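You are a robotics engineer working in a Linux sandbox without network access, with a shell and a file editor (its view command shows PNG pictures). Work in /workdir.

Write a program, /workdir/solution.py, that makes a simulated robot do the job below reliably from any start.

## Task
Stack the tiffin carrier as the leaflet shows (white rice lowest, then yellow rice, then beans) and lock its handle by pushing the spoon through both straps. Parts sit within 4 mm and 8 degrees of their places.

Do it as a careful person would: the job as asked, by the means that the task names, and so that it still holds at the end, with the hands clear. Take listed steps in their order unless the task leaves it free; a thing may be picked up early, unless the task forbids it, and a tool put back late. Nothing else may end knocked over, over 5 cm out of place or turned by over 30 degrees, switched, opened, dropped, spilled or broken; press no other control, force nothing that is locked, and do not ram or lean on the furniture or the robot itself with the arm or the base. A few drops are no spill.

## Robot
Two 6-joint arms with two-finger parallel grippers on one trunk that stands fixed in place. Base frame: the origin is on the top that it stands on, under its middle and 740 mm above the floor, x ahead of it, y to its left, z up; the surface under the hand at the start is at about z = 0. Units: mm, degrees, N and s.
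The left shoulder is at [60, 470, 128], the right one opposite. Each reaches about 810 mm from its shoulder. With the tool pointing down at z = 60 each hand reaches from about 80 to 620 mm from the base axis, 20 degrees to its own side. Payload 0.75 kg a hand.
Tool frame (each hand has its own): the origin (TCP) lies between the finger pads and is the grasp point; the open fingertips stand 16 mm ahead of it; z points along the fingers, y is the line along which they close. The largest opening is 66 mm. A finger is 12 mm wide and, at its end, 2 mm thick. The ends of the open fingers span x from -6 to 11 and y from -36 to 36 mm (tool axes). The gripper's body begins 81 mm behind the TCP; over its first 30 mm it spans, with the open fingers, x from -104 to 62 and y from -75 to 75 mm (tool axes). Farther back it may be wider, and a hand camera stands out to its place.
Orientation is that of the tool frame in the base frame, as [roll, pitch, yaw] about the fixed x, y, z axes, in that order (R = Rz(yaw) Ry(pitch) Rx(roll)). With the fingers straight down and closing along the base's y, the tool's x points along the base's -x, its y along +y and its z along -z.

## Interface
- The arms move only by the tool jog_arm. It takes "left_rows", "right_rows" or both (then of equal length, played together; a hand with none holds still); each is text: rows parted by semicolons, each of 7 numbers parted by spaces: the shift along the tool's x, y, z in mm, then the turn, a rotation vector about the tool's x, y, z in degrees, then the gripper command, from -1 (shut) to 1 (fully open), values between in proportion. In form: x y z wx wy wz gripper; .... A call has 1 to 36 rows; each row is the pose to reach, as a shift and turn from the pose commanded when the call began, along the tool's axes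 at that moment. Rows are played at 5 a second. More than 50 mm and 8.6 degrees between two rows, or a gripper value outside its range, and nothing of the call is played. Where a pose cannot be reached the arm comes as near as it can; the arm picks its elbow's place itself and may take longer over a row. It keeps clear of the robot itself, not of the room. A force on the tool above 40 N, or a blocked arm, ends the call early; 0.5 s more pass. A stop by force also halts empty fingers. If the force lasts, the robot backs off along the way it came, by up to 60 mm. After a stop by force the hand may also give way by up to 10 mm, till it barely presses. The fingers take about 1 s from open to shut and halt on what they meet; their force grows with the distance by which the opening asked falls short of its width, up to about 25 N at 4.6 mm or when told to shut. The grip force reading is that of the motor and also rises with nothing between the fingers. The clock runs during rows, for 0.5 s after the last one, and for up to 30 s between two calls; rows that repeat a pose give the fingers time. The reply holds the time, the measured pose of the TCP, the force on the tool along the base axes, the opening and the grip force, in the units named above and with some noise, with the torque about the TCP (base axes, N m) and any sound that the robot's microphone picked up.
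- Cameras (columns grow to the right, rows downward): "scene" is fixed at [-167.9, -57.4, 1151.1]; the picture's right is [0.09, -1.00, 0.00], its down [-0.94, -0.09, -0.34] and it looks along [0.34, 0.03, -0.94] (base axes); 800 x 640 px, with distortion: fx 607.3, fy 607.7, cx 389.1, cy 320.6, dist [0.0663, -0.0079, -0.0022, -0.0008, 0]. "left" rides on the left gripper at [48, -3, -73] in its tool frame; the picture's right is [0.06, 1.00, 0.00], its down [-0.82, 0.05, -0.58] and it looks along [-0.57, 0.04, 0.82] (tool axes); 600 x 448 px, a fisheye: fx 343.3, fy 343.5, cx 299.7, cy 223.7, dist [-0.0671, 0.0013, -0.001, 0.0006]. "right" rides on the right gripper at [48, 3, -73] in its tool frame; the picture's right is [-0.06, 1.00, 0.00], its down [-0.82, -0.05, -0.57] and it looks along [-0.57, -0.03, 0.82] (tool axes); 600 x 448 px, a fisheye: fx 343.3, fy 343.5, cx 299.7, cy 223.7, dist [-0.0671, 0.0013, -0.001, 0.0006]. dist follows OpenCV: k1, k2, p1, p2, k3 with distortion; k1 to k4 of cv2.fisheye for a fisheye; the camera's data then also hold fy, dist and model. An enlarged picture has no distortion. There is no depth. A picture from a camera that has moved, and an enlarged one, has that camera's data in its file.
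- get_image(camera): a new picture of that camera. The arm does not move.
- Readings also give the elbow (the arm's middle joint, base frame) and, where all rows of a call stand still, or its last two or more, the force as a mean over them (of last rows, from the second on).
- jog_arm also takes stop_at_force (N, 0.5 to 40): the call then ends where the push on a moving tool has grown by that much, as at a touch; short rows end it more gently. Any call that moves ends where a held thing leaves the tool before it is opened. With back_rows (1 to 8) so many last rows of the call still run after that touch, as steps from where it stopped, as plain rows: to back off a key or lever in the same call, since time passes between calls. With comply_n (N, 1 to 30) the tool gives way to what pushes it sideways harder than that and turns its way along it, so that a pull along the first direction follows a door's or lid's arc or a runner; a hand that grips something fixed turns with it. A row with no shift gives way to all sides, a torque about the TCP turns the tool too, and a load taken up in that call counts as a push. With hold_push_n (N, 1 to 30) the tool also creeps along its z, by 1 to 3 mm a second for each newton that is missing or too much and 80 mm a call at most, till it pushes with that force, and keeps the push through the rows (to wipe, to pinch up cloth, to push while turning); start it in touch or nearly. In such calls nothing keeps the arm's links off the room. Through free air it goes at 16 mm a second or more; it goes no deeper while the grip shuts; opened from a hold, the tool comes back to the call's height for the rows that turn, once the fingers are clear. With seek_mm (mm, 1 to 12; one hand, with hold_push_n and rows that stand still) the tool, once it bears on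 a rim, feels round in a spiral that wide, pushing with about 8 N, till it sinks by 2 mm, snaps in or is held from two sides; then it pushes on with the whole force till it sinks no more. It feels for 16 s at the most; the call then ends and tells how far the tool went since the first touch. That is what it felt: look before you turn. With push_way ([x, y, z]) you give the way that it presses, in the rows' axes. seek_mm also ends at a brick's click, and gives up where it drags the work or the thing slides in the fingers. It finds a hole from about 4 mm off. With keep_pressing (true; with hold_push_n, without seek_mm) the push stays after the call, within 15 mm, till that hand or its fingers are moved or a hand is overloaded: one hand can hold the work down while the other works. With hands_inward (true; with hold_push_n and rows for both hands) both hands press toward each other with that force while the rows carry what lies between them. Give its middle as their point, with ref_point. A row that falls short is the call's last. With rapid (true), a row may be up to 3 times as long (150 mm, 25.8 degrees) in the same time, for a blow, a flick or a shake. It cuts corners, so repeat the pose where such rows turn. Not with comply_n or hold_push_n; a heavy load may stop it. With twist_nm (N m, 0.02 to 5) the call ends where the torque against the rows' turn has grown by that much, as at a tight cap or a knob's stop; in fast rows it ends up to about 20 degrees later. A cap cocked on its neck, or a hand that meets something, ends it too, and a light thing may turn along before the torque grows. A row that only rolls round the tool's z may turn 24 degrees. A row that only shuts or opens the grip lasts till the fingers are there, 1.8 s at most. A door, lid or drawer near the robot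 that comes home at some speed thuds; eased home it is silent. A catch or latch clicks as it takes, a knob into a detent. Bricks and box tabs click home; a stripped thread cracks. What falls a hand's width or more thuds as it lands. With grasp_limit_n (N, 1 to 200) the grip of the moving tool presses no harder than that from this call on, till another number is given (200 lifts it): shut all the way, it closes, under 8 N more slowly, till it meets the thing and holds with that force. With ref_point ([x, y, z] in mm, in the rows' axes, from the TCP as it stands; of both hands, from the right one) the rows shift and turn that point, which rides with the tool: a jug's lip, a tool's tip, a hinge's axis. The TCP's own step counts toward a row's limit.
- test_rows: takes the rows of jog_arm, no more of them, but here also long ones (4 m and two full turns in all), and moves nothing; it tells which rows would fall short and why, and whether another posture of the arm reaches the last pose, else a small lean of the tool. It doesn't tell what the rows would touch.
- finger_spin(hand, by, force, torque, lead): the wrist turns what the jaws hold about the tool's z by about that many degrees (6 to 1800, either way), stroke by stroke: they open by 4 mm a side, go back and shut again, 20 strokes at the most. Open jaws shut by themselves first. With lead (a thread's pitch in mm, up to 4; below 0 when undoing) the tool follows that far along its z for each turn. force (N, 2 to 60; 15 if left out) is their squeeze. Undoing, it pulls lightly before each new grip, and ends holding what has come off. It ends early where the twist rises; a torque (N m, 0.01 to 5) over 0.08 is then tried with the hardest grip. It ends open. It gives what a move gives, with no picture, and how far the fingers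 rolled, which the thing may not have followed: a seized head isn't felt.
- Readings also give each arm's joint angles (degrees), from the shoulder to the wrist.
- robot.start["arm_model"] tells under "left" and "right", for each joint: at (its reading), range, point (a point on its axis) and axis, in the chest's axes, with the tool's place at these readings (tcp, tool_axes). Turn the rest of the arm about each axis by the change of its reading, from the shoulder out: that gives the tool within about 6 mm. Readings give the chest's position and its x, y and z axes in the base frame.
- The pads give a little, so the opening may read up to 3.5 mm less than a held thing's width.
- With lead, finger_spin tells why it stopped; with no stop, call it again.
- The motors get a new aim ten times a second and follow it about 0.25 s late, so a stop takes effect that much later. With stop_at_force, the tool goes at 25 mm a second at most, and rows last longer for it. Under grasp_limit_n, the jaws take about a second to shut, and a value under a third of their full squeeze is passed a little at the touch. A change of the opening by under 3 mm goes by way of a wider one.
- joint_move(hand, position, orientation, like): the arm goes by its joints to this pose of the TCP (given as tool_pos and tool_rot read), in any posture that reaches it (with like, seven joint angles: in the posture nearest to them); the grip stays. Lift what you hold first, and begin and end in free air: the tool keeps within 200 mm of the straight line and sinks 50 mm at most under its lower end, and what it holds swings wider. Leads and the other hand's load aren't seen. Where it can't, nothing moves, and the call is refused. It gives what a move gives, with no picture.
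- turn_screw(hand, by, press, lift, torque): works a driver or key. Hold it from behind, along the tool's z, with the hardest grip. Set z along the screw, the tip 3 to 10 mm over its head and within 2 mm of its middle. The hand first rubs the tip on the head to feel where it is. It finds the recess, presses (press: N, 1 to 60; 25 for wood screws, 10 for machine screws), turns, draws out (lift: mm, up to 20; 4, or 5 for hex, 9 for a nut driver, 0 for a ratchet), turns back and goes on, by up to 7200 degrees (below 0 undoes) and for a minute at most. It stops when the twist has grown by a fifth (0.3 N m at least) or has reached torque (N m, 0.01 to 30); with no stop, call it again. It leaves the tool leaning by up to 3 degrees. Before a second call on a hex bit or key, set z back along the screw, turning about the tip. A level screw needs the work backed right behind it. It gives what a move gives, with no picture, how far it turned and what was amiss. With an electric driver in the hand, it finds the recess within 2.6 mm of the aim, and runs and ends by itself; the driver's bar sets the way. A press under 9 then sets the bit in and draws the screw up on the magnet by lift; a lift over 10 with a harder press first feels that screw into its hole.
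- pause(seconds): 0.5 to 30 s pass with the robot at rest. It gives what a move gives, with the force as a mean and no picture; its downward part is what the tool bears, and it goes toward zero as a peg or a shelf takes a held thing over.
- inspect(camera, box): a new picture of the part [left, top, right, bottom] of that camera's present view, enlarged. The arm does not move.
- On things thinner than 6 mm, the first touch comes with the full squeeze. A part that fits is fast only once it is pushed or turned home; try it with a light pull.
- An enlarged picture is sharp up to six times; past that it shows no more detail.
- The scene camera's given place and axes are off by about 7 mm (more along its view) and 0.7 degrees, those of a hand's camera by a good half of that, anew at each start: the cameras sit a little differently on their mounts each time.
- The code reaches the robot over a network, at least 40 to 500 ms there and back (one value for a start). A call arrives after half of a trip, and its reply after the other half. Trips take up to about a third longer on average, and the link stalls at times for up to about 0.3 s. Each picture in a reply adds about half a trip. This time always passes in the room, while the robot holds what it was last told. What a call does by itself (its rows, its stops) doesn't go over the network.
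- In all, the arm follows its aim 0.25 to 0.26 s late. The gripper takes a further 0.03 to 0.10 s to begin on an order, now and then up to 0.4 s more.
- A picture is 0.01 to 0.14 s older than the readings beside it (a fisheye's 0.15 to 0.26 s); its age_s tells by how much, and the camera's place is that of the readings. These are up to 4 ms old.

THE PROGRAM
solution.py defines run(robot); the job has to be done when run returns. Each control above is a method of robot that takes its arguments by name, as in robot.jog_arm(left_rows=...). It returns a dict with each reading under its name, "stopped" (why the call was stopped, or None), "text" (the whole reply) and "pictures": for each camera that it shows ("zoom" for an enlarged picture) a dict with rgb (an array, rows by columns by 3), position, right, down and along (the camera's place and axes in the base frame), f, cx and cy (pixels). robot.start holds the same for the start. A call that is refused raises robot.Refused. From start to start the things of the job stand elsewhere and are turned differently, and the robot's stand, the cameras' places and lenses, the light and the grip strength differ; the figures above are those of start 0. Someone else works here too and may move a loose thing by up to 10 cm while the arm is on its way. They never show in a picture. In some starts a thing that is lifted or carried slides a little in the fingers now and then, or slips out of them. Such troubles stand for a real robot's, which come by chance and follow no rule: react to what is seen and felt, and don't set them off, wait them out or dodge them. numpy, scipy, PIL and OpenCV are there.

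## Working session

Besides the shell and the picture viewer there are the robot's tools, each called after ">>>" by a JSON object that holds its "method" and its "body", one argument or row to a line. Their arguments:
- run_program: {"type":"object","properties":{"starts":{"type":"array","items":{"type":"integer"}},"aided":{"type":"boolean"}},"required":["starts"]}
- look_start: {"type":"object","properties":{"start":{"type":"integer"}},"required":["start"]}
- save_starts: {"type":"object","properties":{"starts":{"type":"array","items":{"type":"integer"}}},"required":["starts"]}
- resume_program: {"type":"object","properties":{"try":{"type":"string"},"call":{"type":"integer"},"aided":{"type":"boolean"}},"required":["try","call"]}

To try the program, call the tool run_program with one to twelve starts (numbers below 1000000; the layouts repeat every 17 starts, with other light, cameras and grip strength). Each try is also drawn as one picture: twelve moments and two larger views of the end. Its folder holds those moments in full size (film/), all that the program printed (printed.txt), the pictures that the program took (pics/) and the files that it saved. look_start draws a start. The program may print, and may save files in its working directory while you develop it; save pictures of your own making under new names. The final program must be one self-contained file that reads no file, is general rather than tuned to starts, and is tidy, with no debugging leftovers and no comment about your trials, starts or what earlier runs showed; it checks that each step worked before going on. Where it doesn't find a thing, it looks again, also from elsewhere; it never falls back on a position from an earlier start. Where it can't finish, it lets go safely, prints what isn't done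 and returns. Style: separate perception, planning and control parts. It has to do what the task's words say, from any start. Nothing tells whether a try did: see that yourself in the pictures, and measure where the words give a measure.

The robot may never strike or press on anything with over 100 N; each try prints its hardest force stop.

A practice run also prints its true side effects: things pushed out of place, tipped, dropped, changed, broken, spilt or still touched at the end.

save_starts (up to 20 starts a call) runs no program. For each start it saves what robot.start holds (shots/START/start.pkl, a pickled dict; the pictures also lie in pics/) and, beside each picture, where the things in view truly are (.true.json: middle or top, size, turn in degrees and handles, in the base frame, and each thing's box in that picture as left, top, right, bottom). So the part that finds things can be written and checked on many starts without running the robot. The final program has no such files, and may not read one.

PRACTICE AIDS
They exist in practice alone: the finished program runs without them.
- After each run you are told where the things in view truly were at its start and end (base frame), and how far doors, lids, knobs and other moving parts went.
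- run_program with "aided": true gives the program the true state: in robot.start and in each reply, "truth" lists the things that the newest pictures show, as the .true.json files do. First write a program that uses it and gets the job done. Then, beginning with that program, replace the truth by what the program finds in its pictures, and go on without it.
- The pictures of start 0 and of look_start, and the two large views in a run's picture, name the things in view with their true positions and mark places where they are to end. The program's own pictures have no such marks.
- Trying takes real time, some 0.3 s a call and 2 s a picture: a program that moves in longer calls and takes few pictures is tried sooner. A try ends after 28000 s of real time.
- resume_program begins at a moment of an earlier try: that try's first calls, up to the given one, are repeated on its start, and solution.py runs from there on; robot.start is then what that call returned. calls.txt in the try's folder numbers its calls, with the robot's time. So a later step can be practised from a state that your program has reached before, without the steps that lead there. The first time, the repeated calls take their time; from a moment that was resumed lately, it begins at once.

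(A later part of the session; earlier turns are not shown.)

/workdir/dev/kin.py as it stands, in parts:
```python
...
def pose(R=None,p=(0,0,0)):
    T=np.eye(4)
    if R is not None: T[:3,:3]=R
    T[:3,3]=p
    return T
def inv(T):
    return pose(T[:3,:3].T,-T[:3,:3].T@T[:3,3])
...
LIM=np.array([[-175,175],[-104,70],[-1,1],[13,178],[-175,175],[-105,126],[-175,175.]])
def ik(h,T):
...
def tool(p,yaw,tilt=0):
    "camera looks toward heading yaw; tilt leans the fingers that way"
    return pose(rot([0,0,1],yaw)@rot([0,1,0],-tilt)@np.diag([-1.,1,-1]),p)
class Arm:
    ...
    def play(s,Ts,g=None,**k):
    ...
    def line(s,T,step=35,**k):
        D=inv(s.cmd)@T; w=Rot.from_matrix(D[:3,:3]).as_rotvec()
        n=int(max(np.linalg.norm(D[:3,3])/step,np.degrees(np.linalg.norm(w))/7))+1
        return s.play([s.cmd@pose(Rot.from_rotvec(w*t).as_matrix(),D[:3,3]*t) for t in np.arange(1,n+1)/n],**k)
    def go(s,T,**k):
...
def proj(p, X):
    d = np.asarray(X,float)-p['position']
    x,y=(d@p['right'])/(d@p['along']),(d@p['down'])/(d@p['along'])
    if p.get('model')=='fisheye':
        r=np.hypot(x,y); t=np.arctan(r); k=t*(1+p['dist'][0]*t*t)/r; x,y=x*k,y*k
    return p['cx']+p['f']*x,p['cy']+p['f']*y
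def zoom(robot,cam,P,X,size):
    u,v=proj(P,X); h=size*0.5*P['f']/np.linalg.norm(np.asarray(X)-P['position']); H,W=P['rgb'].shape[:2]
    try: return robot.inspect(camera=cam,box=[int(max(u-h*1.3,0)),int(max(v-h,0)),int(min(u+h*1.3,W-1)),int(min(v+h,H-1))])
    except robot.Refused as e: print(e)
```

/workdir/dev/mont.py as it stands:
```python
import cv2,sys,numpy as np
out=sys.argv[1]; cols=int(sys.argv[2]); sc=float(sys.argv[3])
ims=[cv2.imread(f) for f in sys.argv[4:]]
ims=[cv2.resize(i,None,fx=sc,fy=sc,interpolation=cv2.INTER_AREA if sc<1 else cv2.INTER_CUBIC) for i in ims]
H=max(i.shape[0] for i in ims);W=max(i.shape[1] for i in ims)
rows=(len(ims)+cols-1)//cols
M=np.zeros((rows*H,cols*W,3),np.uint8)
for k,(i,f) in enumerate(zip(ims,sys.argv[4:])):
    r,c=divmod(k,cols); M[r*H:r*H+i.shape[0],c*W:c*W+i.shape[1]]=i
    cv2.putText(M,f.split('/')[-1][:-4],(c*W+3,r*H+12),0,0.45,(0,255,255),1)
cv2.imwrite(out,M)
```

View /workdir/dev/a.png

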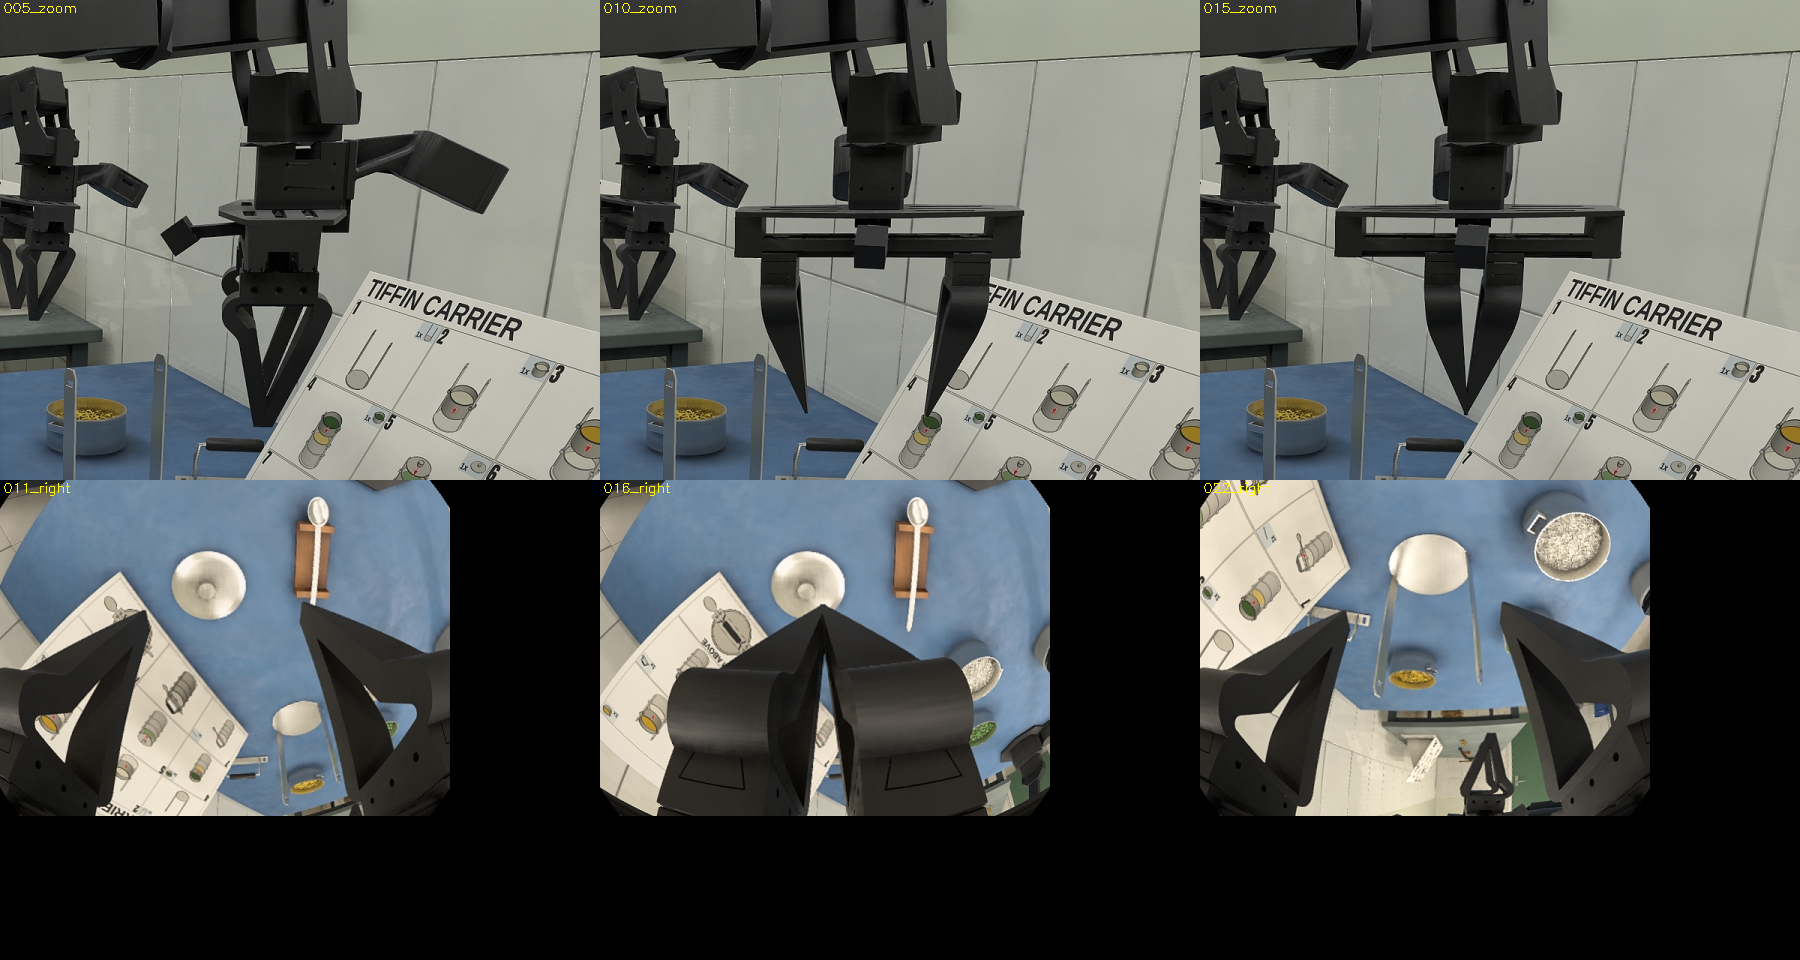

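View /workdir/dev/b.png

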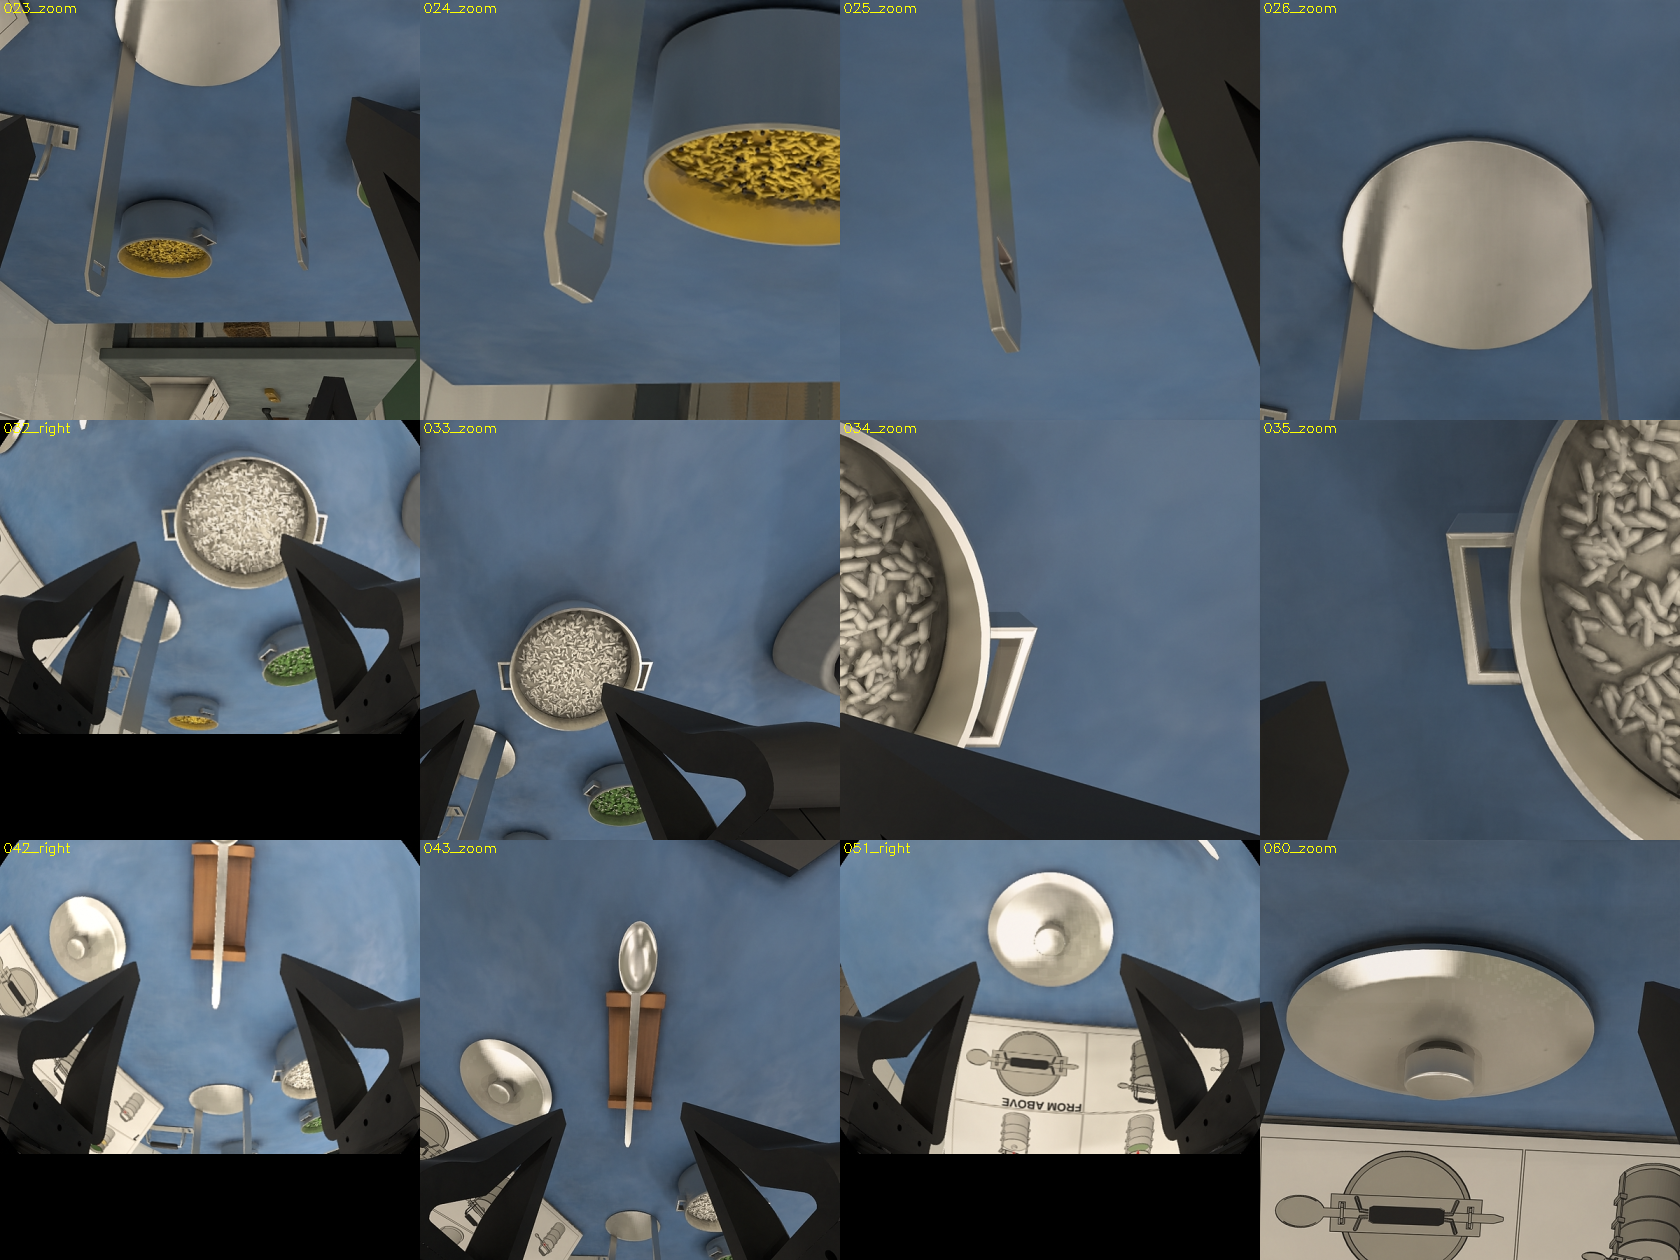

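```bash
cd /workdir; cat dev/kin.py > solution.py; cat >> solution.py <<'EOF'
import pickle
def tr(robot,name):
    for t in robot.get_image(camera='scene')['truth']:
        if name in t['name']: return t
def run(robot):
    R=Arm(robot,'right'); P=robot.start['pictures']['scene']
    R.line(pose(R.cmd[:3,:3],[330,-330,260]))
    for depth,tilt in ((10,0),(16,0),(24,0),(18,25)):
        t=tr(robot,'deep'); c=np.array(t['centre']); 
        a=t['yaw']%180-90   # radial direction of the grip
        d=np.array([np.cos(np.radians(a)),np.sin(np.radians(a)),0])
        p=c*[1,1,0]-50*d
        yaw=a+90
        ax=tool([0,0,0],yaw,tilt)[:3,2]
        tip=p+[0,0,58-depth]
        G=tool(tip-16*ax,yaw,tilt)
        up=pose(None,[0,0,70])
        if depth==10: R.go(pose(None,[0,0,160])@G,g=-0.4)
        R.go(up@G,g=-0.4)
        r=R.line(G,step=10,stop_at_force=12); print('down',G[:3,3].round(1),r['right_tool_pos'],r['right_wrist_force'])
        zoom(robot,'scene',P,p+[0,0,50],90)
        r=R.play([R.cmd]*6,g=-1); print('grip',r['right_grip_width'],r['right_gripper_force'],r['right_tool_pos'],r['right_tool_rot'],tr(robot,'deep'))
        r=R.line(up@G,step=15); r=robot.pause(seconds=1); print('up',r['right_grip_width'],r['right_gripper_force'],r['right_tool_pos'],r['right_tool_rot'],r['right_wrist_force'],r['right_ft_torque'],tr(robot,'deep'))
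        zoom(robot,'scene',P,c+[0,0,80],160)
        robot.get_image(camera='right')
        robot.pause(seconds=10); print('later',tr(robot,'deep'))
        R.line(G,step=10); R.play([R.cmd]*4,g=-0.4); R.line(up@G)
EOF
```

```text
(no output)
```

>>> {"method": "run_program", "body": {
  "starts": [3],
  "aided": true
}}

```text
start 3: the program ran to its end; ended at 134 s after 67 calls; force stops 0; side effects: none; picture: runs/008_start3/film.png
truly, at the start (base frame, mm): tiffin carrier frame middle [406.0, -13.0, 92.0], turned 15.0 degrees; deep tiffin tier middle [227.0, -84.0, 29.0], turned 153.0 degrees; medium tiffin tier middle [484.0, 261.0, 25.0], turned 31.0 degrees; shallow tiffin tier middle [240.0, 141.0, 21.0], turned 124.0 degrees; tiffin lid middle [401.0, -355.0, 12.0], turned -90.0 degrees; carrier handle middle [595.0, 72.0, 29.0], turned -25.0 degrees; locking spoon middle [256.0, -310.0, 23.0], turned -120.0 degrees; leaflet middle [604.0, -248.0, 133.0], turned -93.0 degrees; spoon block middle [252.0, -316.0, 12.0], turned -120.0 degrees
truly, at the end (base frame, mm): tiffin carrier frame middle [406.0, -13.0, 92.0], turned 15.0 degrees; deep tiffin tier middle [241.0, -72.0, 29.0], turned 141.0 degrees; medium tiffin tier middle [484.0, 261.0, 25.0], turned 31.0 degrees; shallow tiffin tier middle [240.0, 141.0, 21.0], turned 124.0 degrees; tiffin lid middle [401.0, -355.0, 12.0], turned -90.0 degrees; carrier handle middle [595.0, 72.0, 29.0], turned -25.0 degrees; locking spoon middle [256.0, -310.0, 23.0], turned -120.0 degrees; spoon block middle [252.0, -316.0, 12.0], turned -120.0 degrees; leaflet middle [604.0, -248.0, 133.0], turned -93.0 degrees
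 120.3] [177.9, -1.0, -26.9] [0.4, 0.1, -6.6] [-0.11, 0.02, -0.06] {'name': 'deep tiffin tier', 'centre': [229.0, -88.0, 83.0], 'size': [124.0, 104.0, 58.0], 'yaw': 149.0, 'tilt': 3, 'foot_top_z': [50.0, 115.0]}
later {'name': 'deep tiffin tier', 'centre': [230.0, -87.0, 86.0], 'size': [124.0, 104.0, 58.0], 'yaw': 149.0, 'tilt': 2, 'foot_top_z': [55.0, 118.0]}
down [ 205.  -125.3   58. ] [208.7, -126.5, 59.3] [1.0, -0.3, 2.9]
grip 2.2 29.6 [208.7, -126.4, 58.2] [-179.9, -1.1, -29.7] {'name': 'deep tiffin tier', 'centre': [234.0, -80.0, 29.0], 'size': [124.0, 104.0, 58.0], 'yaw': 147.0, 'tilt': 0, 'foot_top_z': [0.0, 59.0]}
up 2.2 29.0 [206.3, -130.2, 114.2] [177.9, -1.2, -30.0] [0.7, 0.6, -5.6] [-0.09, 0.01, 0.06] {'name': 'deep tiffin tier', 'centre': [233.0, -85.0, 83.0], 'size': [124.0, 104.0, 58.0], 'yaw': 146.0, 'tilt': 2, 'foot_top_z': [51.0, 115.0]}
later {'name': 'deep tiffin tier', 'centre': [233.0, -84.0, 86.0], 'size': [124.0, 104.0, 58.0], 'yaw': 146.0, 'tilt': 2, 'foot_top_z': [55.0, 117.0]}
STOP stopped in row 7 (right hand): the force on the tool changed by as much as was asked; the commanded pose now lies on the row's line, as far along as the tool got
down [ 205.8 -121.9   50. ] [209.2, -122.0, 56.6] [-0.2, 0.1, 2.5]
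grip 2.1 28.9 [208.2, -123.6, 57.1] [179.7, -0.8, -32.8] {'name': 'deep tiffin tier', 'centre': [236.0, -78.0, 29.0], 'size': [124.0, 104.0, 58.0], 'yaw': 144.0, 'tilt': 0, 'foot_top_z': [0.0, 58.0]}
up 2.1 29.4 [203.8, -127.6, 110.2] [178.0, -0.5, -33.4] [-0.3, 0.2, -6.0] [-0.06, 0.0, -0.04] {'name': 'deep tiffin tier', 'centre': [233.0, -84.0, 81.0], 'size': [124.0, 104.0, 58.0], 'yaw': 143.0, 'tilt': 2, 'foot_top_z': [50.0, 112.0]}
later {'name': 'deep tiffin tier', 'centre': [233.0, -83.0, 84.0], 'size': [124.0, 104.0, 58.0], 'yaw': 143.0, 'tilt': 2, 'foot_top_z': [53.0, 114.0]}
down [ 212.3 -118.    54.5] [212.0, -117.7, 61.3] [0.1, -1.4, 6.8]
grip 2.6 28.7 [212.2, -116.2, 61.6] [-179.2, 25.1, -37.2] {'name': 'deep tiffin tier', 'centre': [239.0, -73.0, 29.0], 'size': [124.0, 104.0, 58.0], 'yaw': 140.0, 'tilt': 0, 'foot_top_z': [0.0, 58.0]}
up 2.6 29.0 [209.4, -122.3, 113.7] [177.9, 24.6, -37.7] [0.3, 1.5, -6.2] [0.02, 0.04, 0.07] {'name': 'deep tiffin tier', 'centre': [236.0, -80.0, 78.0], 'size': [124.0, 104.0, 58.0], 'yaw': 141.0, 'tilt': 3, 'foot_top_z': [46.0, 111.0]}
later {'name': 'deep tiffin tier', 'centre': [237.0, -80.0, 81.0], 'size': [124.0, 104.0, 58.0], 'yaw': 141.0, 'tilt': 3, 'foot_top_z': [48.0, 113.0]}
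```

```bash
cd /workdir; d=$(ls -d runs/*/ | tail -1); echo $d; sed "s/'name': 'deep tiffin tier', //; s/'size': \[124.0, 104.0, 58.0\], //" $d/printed.txt | head -12; python3 dev/mont.py dev/a.png 4 0.55 $(ls $d/pics/*zoom.png) $(ls $d/pics/*right.png | tail -4)
```

```text
runs/008_start3/
down [ 204.3 -128.6   64. ] [207.2, -129.0, 65.0] [0.9, 0.8, 2.6]
grip 2.1 29.2 [206.9, -129.5, 63.9] [-179.8, -0.8, -26.9] {'centre': [231.0, -82.0, 29.0], 'yaw': 149.0, 'tilt': 0, 'foot_top_z': [0.0, 58.0]}
up 2.1 28.5 [204.8, -134.0, 120.3] [177.9, -1.0, -26.9] [0.4, 0.1, -6.6] [-0.11, 0.02, -0.06] {'centre': [229.0, -88.0, 83.0], 'yaw': 149.0, 'tilt': 3, 'foot_top_z': [50.0, 115.0]}
later {'centre': [230.0, -87.0, 86.0], 'yaw': 149.0, 'tilt': 2, 'foot_top_z': [55.0, 118.0]}
down [ 205.  -125.3   58. ] [208.7, -126.5, 59.3] [1.0, -0.3, 2.9]
grip 2.2 29.6 [208.7, -126.4, 58.2] [-179.9, -1.1, -29.7] {'centre': [234.0, -80.0, 29.0], 'yaw': 147.0, 'tilt': 0, 'foot_top_z': [0.0, 59.0]}
up 2.2 29.0 [206.3, -130.2, 114.2] [177.9, -1.2, -30.0] [0.7, 0.6, -5.6] [-0.09, 0.01, 0.06] {'centre': [233.0, -85.0, 83.0], 'yaw': 146.0, 'tilt': 2, 'foot_top_z': [51.0, 115.0]}
later {'centre': [233.0, -84.0, 86.0], 'yaw': 146.0, 'tilt': 2, 'foot_top_z': [55.0, 117.0]}
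STOP stopped in row 7 (right hand): the force on the tool changed by as much as was asked; the commanded pose now lies on the row's line, as far along as the tool got
down [ 205.8 -121.9   50. ] [209.2, -122.0, 56.6] [-0.2, 0.1, 2.5]
grip 2.1 28.9 [208.2, -123.6, 57.1] [179.7, -0.8, -32.8] {'centre': [236.0, -78.0, 29.0], 'yaw': 144.0, 'tilt': 0, 'foot_top_z': [0.0, 58.0]}
up 2.1 29.4 [203.8, -127.6, 110.2] [178.0, -0.5, -33.4] [-0.3, 0.2, -6.0] [-0.06, 0.0, -0.04] {'centre': [233.0, -84.0, 81.0], 'yaw': 143.0, 'tilt': 2, 'foot_top_z': [50.0, 112.0]}
```

View /workdir/dev/a.png

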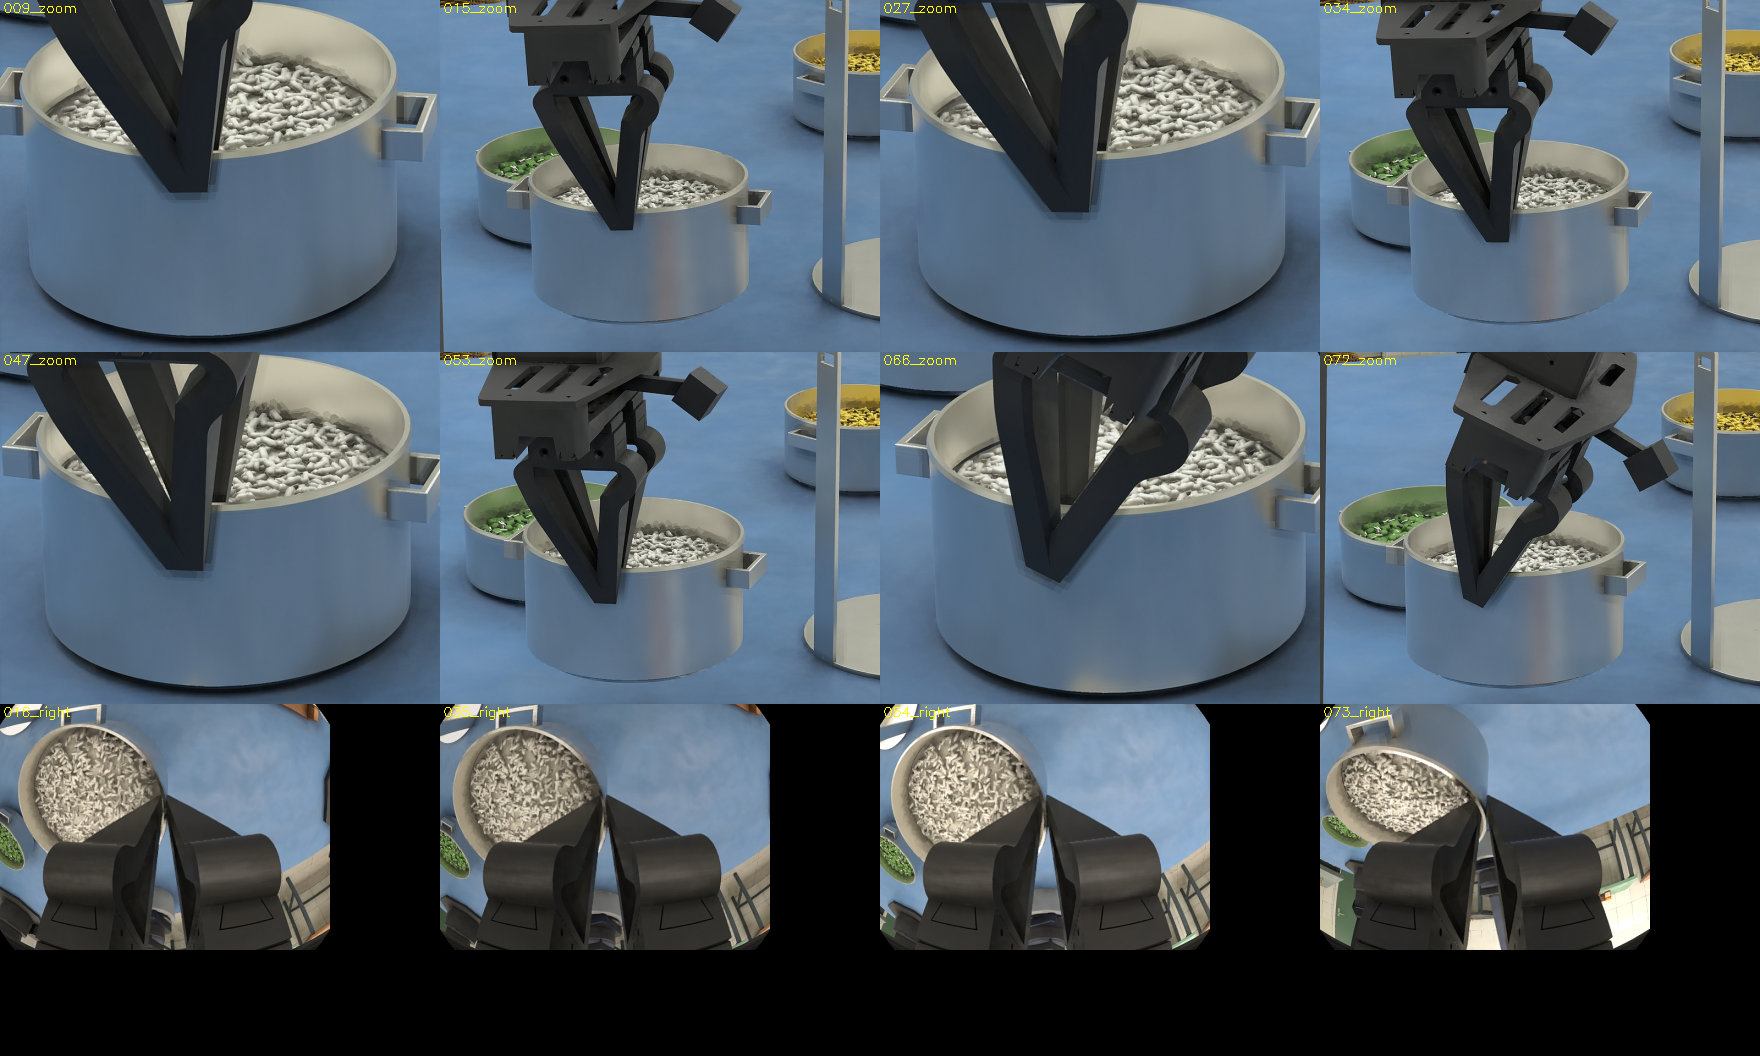

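```bash
cd /workdir; mkdir -p src; cat > src/00_head.py <<'EOF'
"""Stack a tiffin carrier and lock its handle with the spoon.

Parts of the program:
  geometry    poses, twists and the shapes of the things
  perception  pictures, edge fitting and a filter that keeps the room's state
  planning    arm kinematics, clearances, grasps and viewpoints
  control     arm motion, picking, threading and the job itself

Lengths are in mm, angles in degrees unless a name says otherwise.
"""
import itertools

import cv2
import numpy as np
from scipy.spatial import ConvexHull
from scipy.spatial.transform import Rotation

X, Y, Z = np.eye(3)
HANDS = ("left", "right")


class Trouble(Exception):
    """A step did not work out."""


EOF
cat > src/10_geom.py <<'EOF'
# ----------------------------------------------------------------------------
# Geometry
# ----------------------------------------------------------------------------

def pose(rotation=None, position=(0, 0, 0)):
    T = np.eye(4)
    if rotation is not None:
        T[:3, :3] = rotation
    T[:3, 3] = position
    return T


def shift(x, y, z):
    return pose(None, (x, y, z))


def turn(axis, degrees):
    x, y, z = axis
    K = np.array([[0, -z, y], [z, 0, -x], [-y, x, 0]])
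    a = np.radians(degrees)
    return pose(np.eye(3) + np.sin(a) * K + (1 - np.cos(a)) * K @ K)


def standing(x, y, yaw, z=0.0):
    return shift(x, y, z) @ turn(Z, yaw)


def inverse(T):
    return pose(T[:3, :3].T, -T[:3, :3].T @ T[:3, 3])


def apply(T, points):
    return np.asarray(points, float) @ T[:3, :3].T + T[:3, 3]


def from_step(step):
    """Pose of a step: a shift followed by a rotation vector in degrees."""
    return pose(Rotation.from_rotvec(step[3:], degrees=True).as_matrix(), step[:3])


def to_step(T):
    return np.r_[T[:3, 3], Rotation.from_matrix(T[:3, :3]).as_rotvec(degrees=True)]


def carry_step(T):
    """Matrix that takes a small step in frame T to the same step in T's parent."""
    R = T[:3, :3]
    A = np.zeros((6, 6))
    A[:3, :3] = A[3:, 3:] = R
    A[:3, 3:] = np.cross(T[:3, 3], R.T).T * np.radians(1)
    return A


def unit(v):
    v = np.asarray(v, float)
    return v / (np.linalg.norm(v, axis=-1, keepdims=True) + 1e-12)


def norm(v):
    return float(np.linalg.norm(v))


def heading(v):
    return float(np.degrees(np.arctan2(v[1], v[0])))


def wrap(angle, period=360.0):
    return (angle + period / 2) % period - period / 2


def tilt_of(T):
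    return float(np.degrees(np.arccos(np.clip(T[2, 2], -1, 1))))


def box_corners(x, y, z):
    return np.array(list(itertools.product(x, y, z)), float)


def ring(radius, z, count=24):
    a = np.arange(count) * 2 * np.pi / count
    return np.c_[radius * np.cos(a), radius * np.sin(a), np.full(count, float(z))]


class Shape:
    """A rigid body as visible edges and as convex solids that hide and collide."""

    def __init__(self):
        self.points = np.zeros((0, 3))
        self.tangents = np.zeros((0, 3))
        self.rods = []
        self.solids = []
        self.corners = []

    def _add(self, points, tangents):
        self.points = np.r_[self.points, points]
        self.tangents = np.r_[self.tangents, np.broadcast_to(unit(tangents), points.shape)]

    def path(self, corners, closed=False, spacing=3.0):
        corners = np.asarray(corners, float)
        ends = np.roll(corners, -1, 0) if closed else corners[1:]
        for a, b in zip(corners, ends):
            length = norm(b - a)
            count = int(max(length / spacing, min(length / 1.3, 6)) + 0.5) or 1
            self._add(a + np.outer((np.arange(count) + 0.5) / count, b - a), b - a)

    def oval(self, radius, z, x=0.0, width=None, spacing=3.0):
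        width = width or radius
        count = int(max(np.pi * (radius + width) / spacing, 32))
        a = np.arange(count) * 2 * np.pi / count
        self._add(np.c_[x + radius * np.cos(a), width * np.sin(a), np.full(count, float(z))],
                  np.c_[-radius * np.sin(a), width * np.cos(a), np.zeros(count)])

    def cut(self, outline, depth):
        """Edges of a flat outline drawn out along `depth`."""
        outline = np.asarray(outline, float)
        self.path(outline, closed=True)
        self.path(outline + depth, closed=True)
        for corner in outline:
            self.path([corner, corner + depth])

    def solid(self, corners):
        corners = np.asarray(corners, float)
        planes = ConvexHull(corners).equations
        self.solids.append(planes[np.unique(planes.round(3), axis=0, return_index=True)[1]])
        self.corners.append(corners)

    def block(self, x, y, z):
        self.solid(box_corners(x, y, z))

    def rod(self, a, b, radius):
        """A cylinder: its outline depends on where it is seen from."""
        a, b = np.array(a, float), np.array(b, float)
        self.rods.append((a, b, radius))
        along = unit(b - a)
        side = unit(np.cross(along, X if abs(along[0]) < 0.9 else Y))
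        section = ring(radius, 0, 24 if radius > 5 else 6) @ np.array([side, np.cross(along, side), along])
        self.solid(np.r_[a + section, b + section])

    def edges(self, eye):
        """Edge points and their directions, for an eye in the shape's frame."""
        points, tangents = [self.points], [self.tangents]
        for a, b, radius in self.rods:
            along = unit(b - a)
            away = eye - a - along * ((eye - a) @ along)
            cosine = radius / norm(away)
            if cosine < 0.98:
                count = int(norm(b - a) / 2.5) + 1
                spine = a + np.outer((np.arange(count) + 0.5) / count, b - a) + radius * cosine * unit(away)
                side = radius * np.sqrt(1 - cosine ** 2) * np.cross(along, unit(away))
                points += [spine + side, spine - side]
                tangents.append(np.tile(along, (2 * count, 1)))
        return np.concatenate(points), np.concatenate(tangents)

    def hides(self, eye, points, margin):
        """Which sight lines pass through a solid grown by `margin`."""
        hidden = np.zeros(len(points), bool)
        for planes in self.solids:
            at_eye = planes[:, :3] @ eye + planes[:, 3] - margin
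            rate = (points - eye) @ planes[:, :3].T
            rate[np.abs(rate) < 1e-9] = 1e-9
            crossing = -at_eye / rate
            enter = np.where(rate < 0, crossing, 0).max(1, initial=0)
            leave = np.where(rate > 0, crossing, 1).min(1, initial=1)
            hidden |= enter < leave
        return hidden

    def gap(self, points):
        """About how far the nearest of the points is from the solids."""
        return min((points @ p[:, :3].T + p[:, 3]).max(1).min() for p in self.solids)


EOF
cat > src/30_fit.py <<'EOF'
# ----------------------------------------------------------------------------
# Perception: pictures and edge fitting
# ----------------------------------------------------------------------------

class Picture:
    """One camera picture with its lens model."""

    def __init__(self, data):
        self.rgb = np.ascontiguousarray(data["rgb"])
        self.size = np.array(self.rgb.shape[1::-1])
        self.focal = np.array([data["f"], data.get("fy", data["f"])], float)
        self.centre = np.array([data["cx"], data["cy"]], float)
        self.fisheye = data.get("model") == "fisheye"
        self.dist = np.array(data.get("dist", [0, 0]), float)
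        axes = np.array([data["right"], data["down"], data["along"]], float).T
        self.given_pose = pose(Rotation.from_matrix(axes).as_matrix(), data["position"])
        self._slopes = None

    def project(self, points):
        """Pixels of points in the camera's frame."""
        radial = np.hypot(points[..., 0], points[..., 1]) + 1e-9
        if self.fisheye:
            angle = np.arctan2(radial, points[..., 2])
            reach = angle * (1 + sum(k * angle ** (2 * i + 2) for i, k in enumerate(self.dist)))
        else:
            reach = np.minimum(radial / np.maximum(points[..., 2], 1e-3), 3.0)
            reach = reach * (1 + self.dist[0] * reach ** 2 + self.dist[1] * reach ** 4)
        return self.centre + self.focal * points[..., :2] * (reach / radial)[..., None]

    def shows(self, pixels, border=3):
        inside = ((pixels > border) & (pixels < self.size - 1 - border)).all(-1)
        if self.fisheye:
            inside &= np.linalg.norm(pixels - self.centre, axis=-1) < 0.54 * self.size[0]
        return inside

    def sample(self, image, pixels):
        pixels = pixels.astype(np.float32)
        return cv2.remap(image, pixels[..., 0], pixels[..., 1], cv2.INTER_LINEAR, borderMode=cv2.BORDER_REPLICATE)

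    def slopes(self):
        """Gradients of brightness and of two colour contrasts."""
        if self._slopes is None:
            r, g, b = np.log(self.rgb.astype(np.float32) + 20).transpose(2, 0, 1)
            layers = cv2.GaussianBlur(np.dstack([(r + g + b) / 3, b - r, g - (r + b) / 2]), (0, 0), 0.8)
            self._slopes = [cv2.Sobel(layers, -1, dx, 1 - dx, scale=1 / 8) for dx in (1, 0)]
        return self._slopes


class EdgeSearch:
    """The picture's edges found across each visible edge point of a posed shape.

    Offsets are in mm at the thing, and `rates` tells how a step of the shape
    (in its own frame) moves each point across its edge.
    """

    KEPT = 7

    def __init__(self, picture, shape, T, blockers, spread, least=1.5):
        eye = inverse(T)[:3, 3]
        points, tangents = shape.edges(eye)
        seen = apply(T, points)
        keep = picture.shows(picture.project(seen))
        keep[keep] = ~shape.hides(eye, points[keep], -0.15)
        for other, other_T, margin in blockers:
            back = inverse(other_T)
            keep[keep] = ~other.hides(back[:3, 3], apply(back, seen[keep]), margin)
        keep &= np.abs((unit(points - eye) * tangents).sum(1)) < 0.96
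        self.points, tangents, seen = points[keep], tangents[keep], seen[keep]
        self.count = len(seen)
        if self.count < 12:
            self.count = 0
            return
        self.pixels = picture.project(seen)
        by_axis = np.stack([picture.project(seen + 0.1 * axis) - self.pixels for axis in T[:3, :3].T], 2) * 10
        run = np.einsum("nij,nj->ni", by_axis, tangents)
        self.normals = unit(run)[:, ::-1] * [1, -1]
        across = np.einsum("ni,nij->nj", self.normals, by_axis)
        self.scale = np.linalg.norm(across, axis=1)
        across = unit(across)
        self.rates = np.c_[across, np.cross(self.points, across) * np.radians(1)]
        self.doubt = np.sqrt(np.einsum("ni,ij,nj->n", self.rates, spread, self.rates))
        self._find_edges(picture, run, np.clip(3 * self.doubt, least, 45) + 2 / self.scale)

    def _find_edges(self, picture, run, reach):
        half = int(min((reach * self.scale).max(), 160)) + 2
        steps = np.arange(-half, half + 1)
        line = self.pixels[:, None] + steps[None, :, None] * self.normals[:, None]
        nx, ny = self.normals.T[:, :, None, None]
        stride = unit(run) * np.clip(0.5 * np.linalg.norm(run, axis=1), 1.0, 4.0)[:, None]
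        across, power = 0, 0
        for k in (-1, 0, 1):
            gx, gy = (picture.sample(s, line + k * stride[:, None]) for s in picture.slopes())
            across = across + (gx * nx + gy * ny) / 3
            power = power + (gx ** 2 + gy ** 2).sum(2) / 3
        strength = np.linalg.norm(across, axis=2)
        weight = (strength ** 2 / (power + 1e-9)) ** 3 * strength ** 2 / (strength ** 2 + 0.012 ** 2)
        weight *= 0.75 + 0.25 * strength / (strength + 0.05)
        before, here, after = strength[:, :-2], strength[:, 1:-1], strength[:, 2:]
        offsets = (steps[1:-1] + 0.5 * (before - after) / np.minimum(before - 2 * here + after, -1e-9))
        offsets /= self.scale[:, None]
        peak = (here > before) & (here >= after) & picture.shows(line[:, 1:-1], 2) & (np.abs(offsets) < reach[:, None])
        weight = np.where(peak, weight[:, 1:-1], 0)
        best = np.argsort(-weight, axis=1)[:, :self.KEPT]
        self.weights = np.take_along_axis(weight, best, 1)
        self.offsets = np.where(self.weights > 0, np.take_along_axis(offsets, best, 1), 1e3)
        self.reach = reach

    def _votes(self, moved, blur):
        """Each found edge's vote for points that have moved so far."""
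        return self.weights * np.exp(-0.5 * ((self.offsets - moved[..., None]) / blur[:, None]) ** 2)

    def _blur(self, blur):
        return np.maximum(blur, 0.8 / self.scale)

    def support(self, step, blur=0.35):
        """For each point, from 0 to 1, how well an edge of the picture lies on it."""
        return self._votes(self.rates @ step, self._blur(blur)).max(1)

    def scores(self, steps, blur):
        """Summed support of many steps at once, less what clutter gives by chance."""
        blur = self._blur(blur)
        grid = np.linspace(-1, 1, int(np.clip(4 * (self.reach / blur).max(), 21, 241)))
        table = self._votes(grid[:, None] * self.reach, blur).max(2)
        table -= 0.7 * table.mean(0)
        table[[0, -1]] = 0
        index = np.clip(((steps @ self.rates.T) / self.reach + 1) * (len(grid) - 1) / 2 + 0.5, 0, len(grid) - 1)
        return table[index.astype(int), np.arange(self.count)].sum(1)

    def equations(self, step, blur):
        """Weighted normal equations that draw the points to their nearest edges."""
        blur = self._blur(blur)
        votes = self._votes(self.rates @ step, blur)
        best = votes.argmax(1)[:, None]
        weight = np.take_along_axis(votes, best, 1)[:, 0] / (8 * blur ** 2)
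        target = np.take_along_axis(self.offsets, best, 1)[:, 0]
        return (self.rates.T * weight) @ self.rates, self.rates.T @ (weight * target)


class Fit:
    """The pose of a shape in a camera's frame, from the edges in its pictures.

    `spread` is the covariance of the guess, as a step in the shape's frame.
    `blockers` are (shape, pose in the camera's frame, margin) that may hide it.
    """

    def __init__(self, pictures, shape, guess, spread, blockers=()):
        self.T, self.quality, self.count = guess, 0.0, 0
        self.information = np.zeros((6, 6))
        self.searches = []
        spread = spread + np.diag([1e-4] * 6)
        stiffness = np.linalg.inv(spread)
        window = spread
        for stage in range(4):
            searches = [EdgeSearch(p, shape, self.T, blockers, window) for p in pictures]
            searches = [s for s in searches if s.count]
            if not searches:
                return
            home = to_step(inverse(self.T) @ guess)
            if stage < 2:
                starts, blur = self._hunt(searches, window, home, stiffness)
            else:
                starts, blur = [np.zeros(6)], 0.6
            settled = [self._settle(searches, start, blur, home, stiffness) for start in starts]
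            _, step, self.information, pull = max(settled, key=lambda s: s[0])
            self.T = self.T @ from_step(step)
            window = np.linalg.inv(stiffness + self.information / (250 if stage == 0 else 10))
        self.searches = searches
        self.pull = pull - self.information @ step
        self.points = np.concatenate([s.points for s in searches])
        self.support = np.concatenate([s.support(step) for s in searches])
        self.count, self.quality = len(self.support), float(self.support.mean())

    @staticmethod
    def _hunt(searches, window, home, stiffness):
        """Random search, from coarse to fine, for the few most promising steps."""
        random = np.random.default_rng(0)
        root = np.linalg.cholesky(window)
        doubt = np.sqrt(np.mean(np.concatenate([s.doubt for s in searches]) ** 2))
        steps = random.normal(size=(2500, 6)) @ root.T
        steps[0] = 0
        rates = np.concatenate([s.rates for s in searches])
        blur = max(doubt / 4, 0.4)
        for _ in range(4):
            score = sum(s.scores(steps, blur) for s in searches)
            score -= np.einsum("ni,ij,nj->n", steps - home, stiffness, steps - home)
            best = steps[np.argsort(-score)[:60]]
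            jitter = np.linalg.inv(np.linalg.inv(window) * 4 + rates.T @ rates / len(rates) / (0.6 * blur) ** 2)
            steps = np.r_[best, np.repeat(best, 20, 0) + random.normal(size=(1200, 6)) @ np.linalg.cholesky(jitter).T]
            blur = max(blur * 0.65, 0.4)
        starts = []
        for step in best:
            if len(starts) < 8 and all(np.abs(rates @ (step - other)).mean() > 0.7 * blur for other in starts):
                starts.append(step)
        return starts, blur * 1.3

    @staticmethod
    def _settle(searches, step, blur, home, stiffness):
        for blur in np.r_[np.geomspace(blur, 0.3, 8), [0.3] * 3]:
            information, pull = map(sum, zip(*(s.equations(step, blur) for s in searches)))
            step = np.linalg.solve(information + stiffness, pull + stiffness @ home)
        score = sum(s.support(step).sum() for s in searches) - (step - home) @ stiffness @ (step - home)
        return score, step, information, pull


EOF
cat > dev/lib.py <<'EOF'
import glob, json, pickle, os, sys
_src=''.join(open(f).read() for f in sorted(glob.glob('/workdir/src/*.py')))
exec(compile(_src,'solution_all','exec'),globals())
def load(f):
    d=json.load(open(f[:-4]+'.json')); d['rgb']=cv2.imread(f)[:,:,::-1]; return Picture(d)
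def overlay(pic,fits,scale=1):
    im=cv2.resize(pic.rgb[:,:,::-1],None,fx=scale,fy=scale,interpolation=cv2.INTER_CUBIC).copy()
    for shape,T,bl in fits:
        s=EdgeSearch(pic,shape,T,bl,np.eye(6)*1e-4)
        if not s.count: continue
        for p,w in zip(s.pixels,s.support(np.zeros(6))):
            c=tuple(int(v) for v in ((p+0.5)*scale-0.5)*16)
            cv2.circle(im,c,18,(0,255,0) if w>0.35 else (0,0,255),-1,cv2.LINE_AA,4)
    return im
def mont(ims,cols,out,sc=1):
    ims=[cv2.resize(i,None,fx=sc,fy=sc,interpolation=cv2.INTER_AREA) for i in ims] if sc!=1 else ims
    H=max(i.shape[0] for i in ims);W=max(i.shape[1] for i in ims)
    M=np.zeros(((len(ims)+cols-1)//cols*H,cols*W,3),np.uint8)
    for k,i in enumerate(ims):
        r,c=divmod(k,cols); M[r*H:r*H+i.shape[0],c*W:c*W+i.shape[1]]=i
    cv2.imwrite(out,M)
np.set_printoptions(precision=2,suppress=True,linewidth=180)
EOF
cat > dev/models0.py <<'EOF'
from lib import *
def frame(d):
    s=Shape(); s.oval(d['R'],0); s.oval(d['R'],d['t']); s.solid(np.r_[ring(d['R'],0),ring(d['R'],d['t'])])
    for k in (1,-1):
        x0,x1=k*d['xi'],k*d['xo']; w=d['w']
        o=[(x0,w,d['t']),(x0,w,d['zs']),(x0,d['wt'],d['H']),(x0,-d['wt'],d['H']),(x0,-w,d['zs']),(x0,-w,d['t'])]
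        s.cut(o,(x1-x0)*X)
        s.cut([(x0,d['hw'],d['h0']),(x0,d['hw'],d['h1']),(x0,-d['hw'],d['h1']),(x0,-d['hw'],d['h0'])],(x1-x0)*X)
        s.block((x0,x1),(-w,w),(0,d['h0'])); s.block((x0,x1),(d['hw'],w),(0,d['zs'])); s.block((x0,x1),(-d['hw'],-w),(0,d['zs']))
        s.solid(np.r_[box_corners((x0,x1),(-w,w),(d['h1'],d['zs'])),box_corners((x0,x1),(-d['wt'],d['wt']),(d['H'],))])
    return s
def tier(d):
    s=Shape(); H=d['H']
    s.oval(d['R'],H); s.oval(d['Ri'],H); s.oval(d['Rb'],d['zb']); s.rod((0,0,d['zb']),(0,0,H),d['Rb'])
    for k in (1,-1):
        z0,z1=H-d['l0'],H-d['l1']
        for x,y in ((d['xo'],d['yo']),(d['xi'],d['yi'])):
            r=np.sqrt(52**2-y*y)
            for z in (z0,z1): s.path([(k*r,y,z),(k*x,y,z),(k*x,-y,z),(k*r,-y,z)])
            for yy in (y,-y): s.path([(k*x,yy,z0),(k*x,yy,z1)])
        s.block((k*d['xi'],k*d['xo']),(-d['yo'],d['yo']),(z0,z1))
        for m in (1,-1): s.block((k*49,k*d['xo']),(m*d['yi'],m*d['yo']),(z0,z1))
    return s
def lid(d):
    s=Shape(); s.oval(d['R'],d['z0']); s.oval(d['R'],d['z1']); s.oval(d['r'],d['k0']); s.oval(d['r'],d['k1'])
    s.rod((0,0,d['k0']),(0,0,d['k1']),d['r']); s.solid(np.r_[ring(d['R'],d['z0']),ring(d['R'],d['z1']),ring(12,12)])
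    return s
def handle(d):
    s=Shape(); L,W,t=d['L'],d['W'],d['t']
    s.cut([(L,W,0),(L,-W,0),(-L,-W,0),(-L,W,0)],t*Z); s.block((-d['si'],d['si']),(-W,W),(0,t))
    s.rod((-d['gl'],0,d['gz']),(d['gl'],0,d['gz']),d['gr'])
    for k in (1,-1):
        s.cut([(k*d['si'],d['sw'],0),(k*d['so'],d['sw'],0),(k*d['so'],-d['sw'],0),(k*d['si'],-d['sw'],0)],t*Z)
        s.block((k*d['so'],k*L),(-W,W),(0,t))
        for m in (1,-1):
            s.block((0,k*L),(m*d['sw'],m*W),(0,t))
            s.rod((k*d['wx'],m*d['wy'],t),(k*d['wx'],m*d['wy'],d['wz']),d['wr'])
            s.rod((k*d['wx'],m*d['wy'],d['wz']),(k*d['wx2'],m*d['wy2'],d['gz']),d['wr'])
    return s
def spoon(d):
    s=Shape(); w=d['w']; x0=d['x0']
    o=np.array([(d['xn'],w,0),(d['xs'],w,0),(x0,d['wt'],0),(x0,-d['wt'],0),(d['xs'],-w,0),(d['xn'],-w,0)])
    s.path(o); s.path(o-[0,0,d['t']]); s.solid(np.r_[o,o-[0,0,d['t']]])
    s.oval(d['a'],d['zb'],x=d['xb'],width=d['b'])
    return s
DIM=dict(
 frame=dict(R=57.5,t=3,xi=54,xo=57,w=9,zs=175,wt=4.5,H=185,hw=6,h0=163.5,h1=170),
 tier=dict(R=52,Ri=50,Rb=52,zb=4,H=58,l0=14,l1=6,xo=62,yo=13.5,xi=60,yi=11.5),
 lid=dict(R=53,z0=4,z1=6,r=12,k0=15,k1=24),
 handle=dict(L=66,W=17,t=3,si=52.5,so=58.5,sw=10.5,gl=30,gz=50,gr=8,wx=44,wy=13,wz=33,wr=1.7,wx2=40,wy2=2),
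 spoon=dict(w=4.5,x0=-99.5,xs=-89,wt=2,xn=56,t=2,a=22,b=14.5,xb=77.5,zb=0))
EOF
cat dev/kin.py > solution.py; cat >> solution.py <<'EOF'
import pickle
def run(robot):
    R=Arm(robot,'right'); L=Arm(robot,'left'); A={'left':L,'right':R}
    T={t['name']:t for t in robot.start['truth']}
    T.update({t['name']:t for t in robot.get_image(camera='scene')['truth']})
    log=[]
    def ok(h,G):
        q=ik(h,G); return q is not None and (q>LIM[:,0]).all() and (q<LIM[:,1]).all()
    for h,name,cz,size,dist,zs in (('left','carrier handle',20,150,190,[(25,0),(60,50),(45,-50),(65,-20)]),('left','medium tiffin tier',35,140,190,[(15,0),(60,50),(65,-40)]),
            ('left','shallow tiffin tier',30,140,220,[(15,0),(50,50),(55,-30)]),
            ('right','locking spoon',20,210,240,[(15,0),(60,-50),(55,40),(40,70)]),('right','tiffin lid',10,120,190,[(15,0),(60,40),(68,0)]),('right','deep tiffin tier',35,140,200,[(15,0),(60,-30),(55,20)]),
            ('right','tiffin carrier frame',100,210,280,[(40,0),(60,-30),(65,20),(70,-10)])):
        a=A[h]; c=np.array([*T[name]['centre'][:2],cz]); sh=np.array([60,470 if h=='left' else -470,0])
        for el,az in zs:
            yaw=np.degrees(np.arctan2(*(c-sh)[1::-1]))+az
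            G=tool([0,0,0],yaw,el-18); look=tool([0,0,0],yaw,el)[:3,2]
            G[:3,3]=c-dist*look-G[:3,:3]@[48,0,-73]
            up=G.copy(); up[2,3]=max(G[2,3],230)
            if not ok(h,G) or not ok(h,up) or G[2,3]<70: print('skip',name,el,az); continue
            u0=a.cmd.copy(); u0[2,3]=max(u0[2,3],230); a.line(u0); a.go(up); a.line(G); robot.pause(seconds=0.5)
            Q=robot.get_image(camera=h)['pictures'][h]
            r=zoom(robot,h,Q,c,size/1.3*1.25)
            log.append((h,T[name],r['pictures']['zoom'],{k:v for k,v in r.items() if k not in('pictures','truth')},Q))
        if name.startswith('shallow'): u0=a.cmd.copy(); u0[2,3]=230; a.line(u0); a.go(tool([300,470,250],0))
    pickle.dump(log,open('log.pkl','wb'))
EOF
```

```text
(no output)
```

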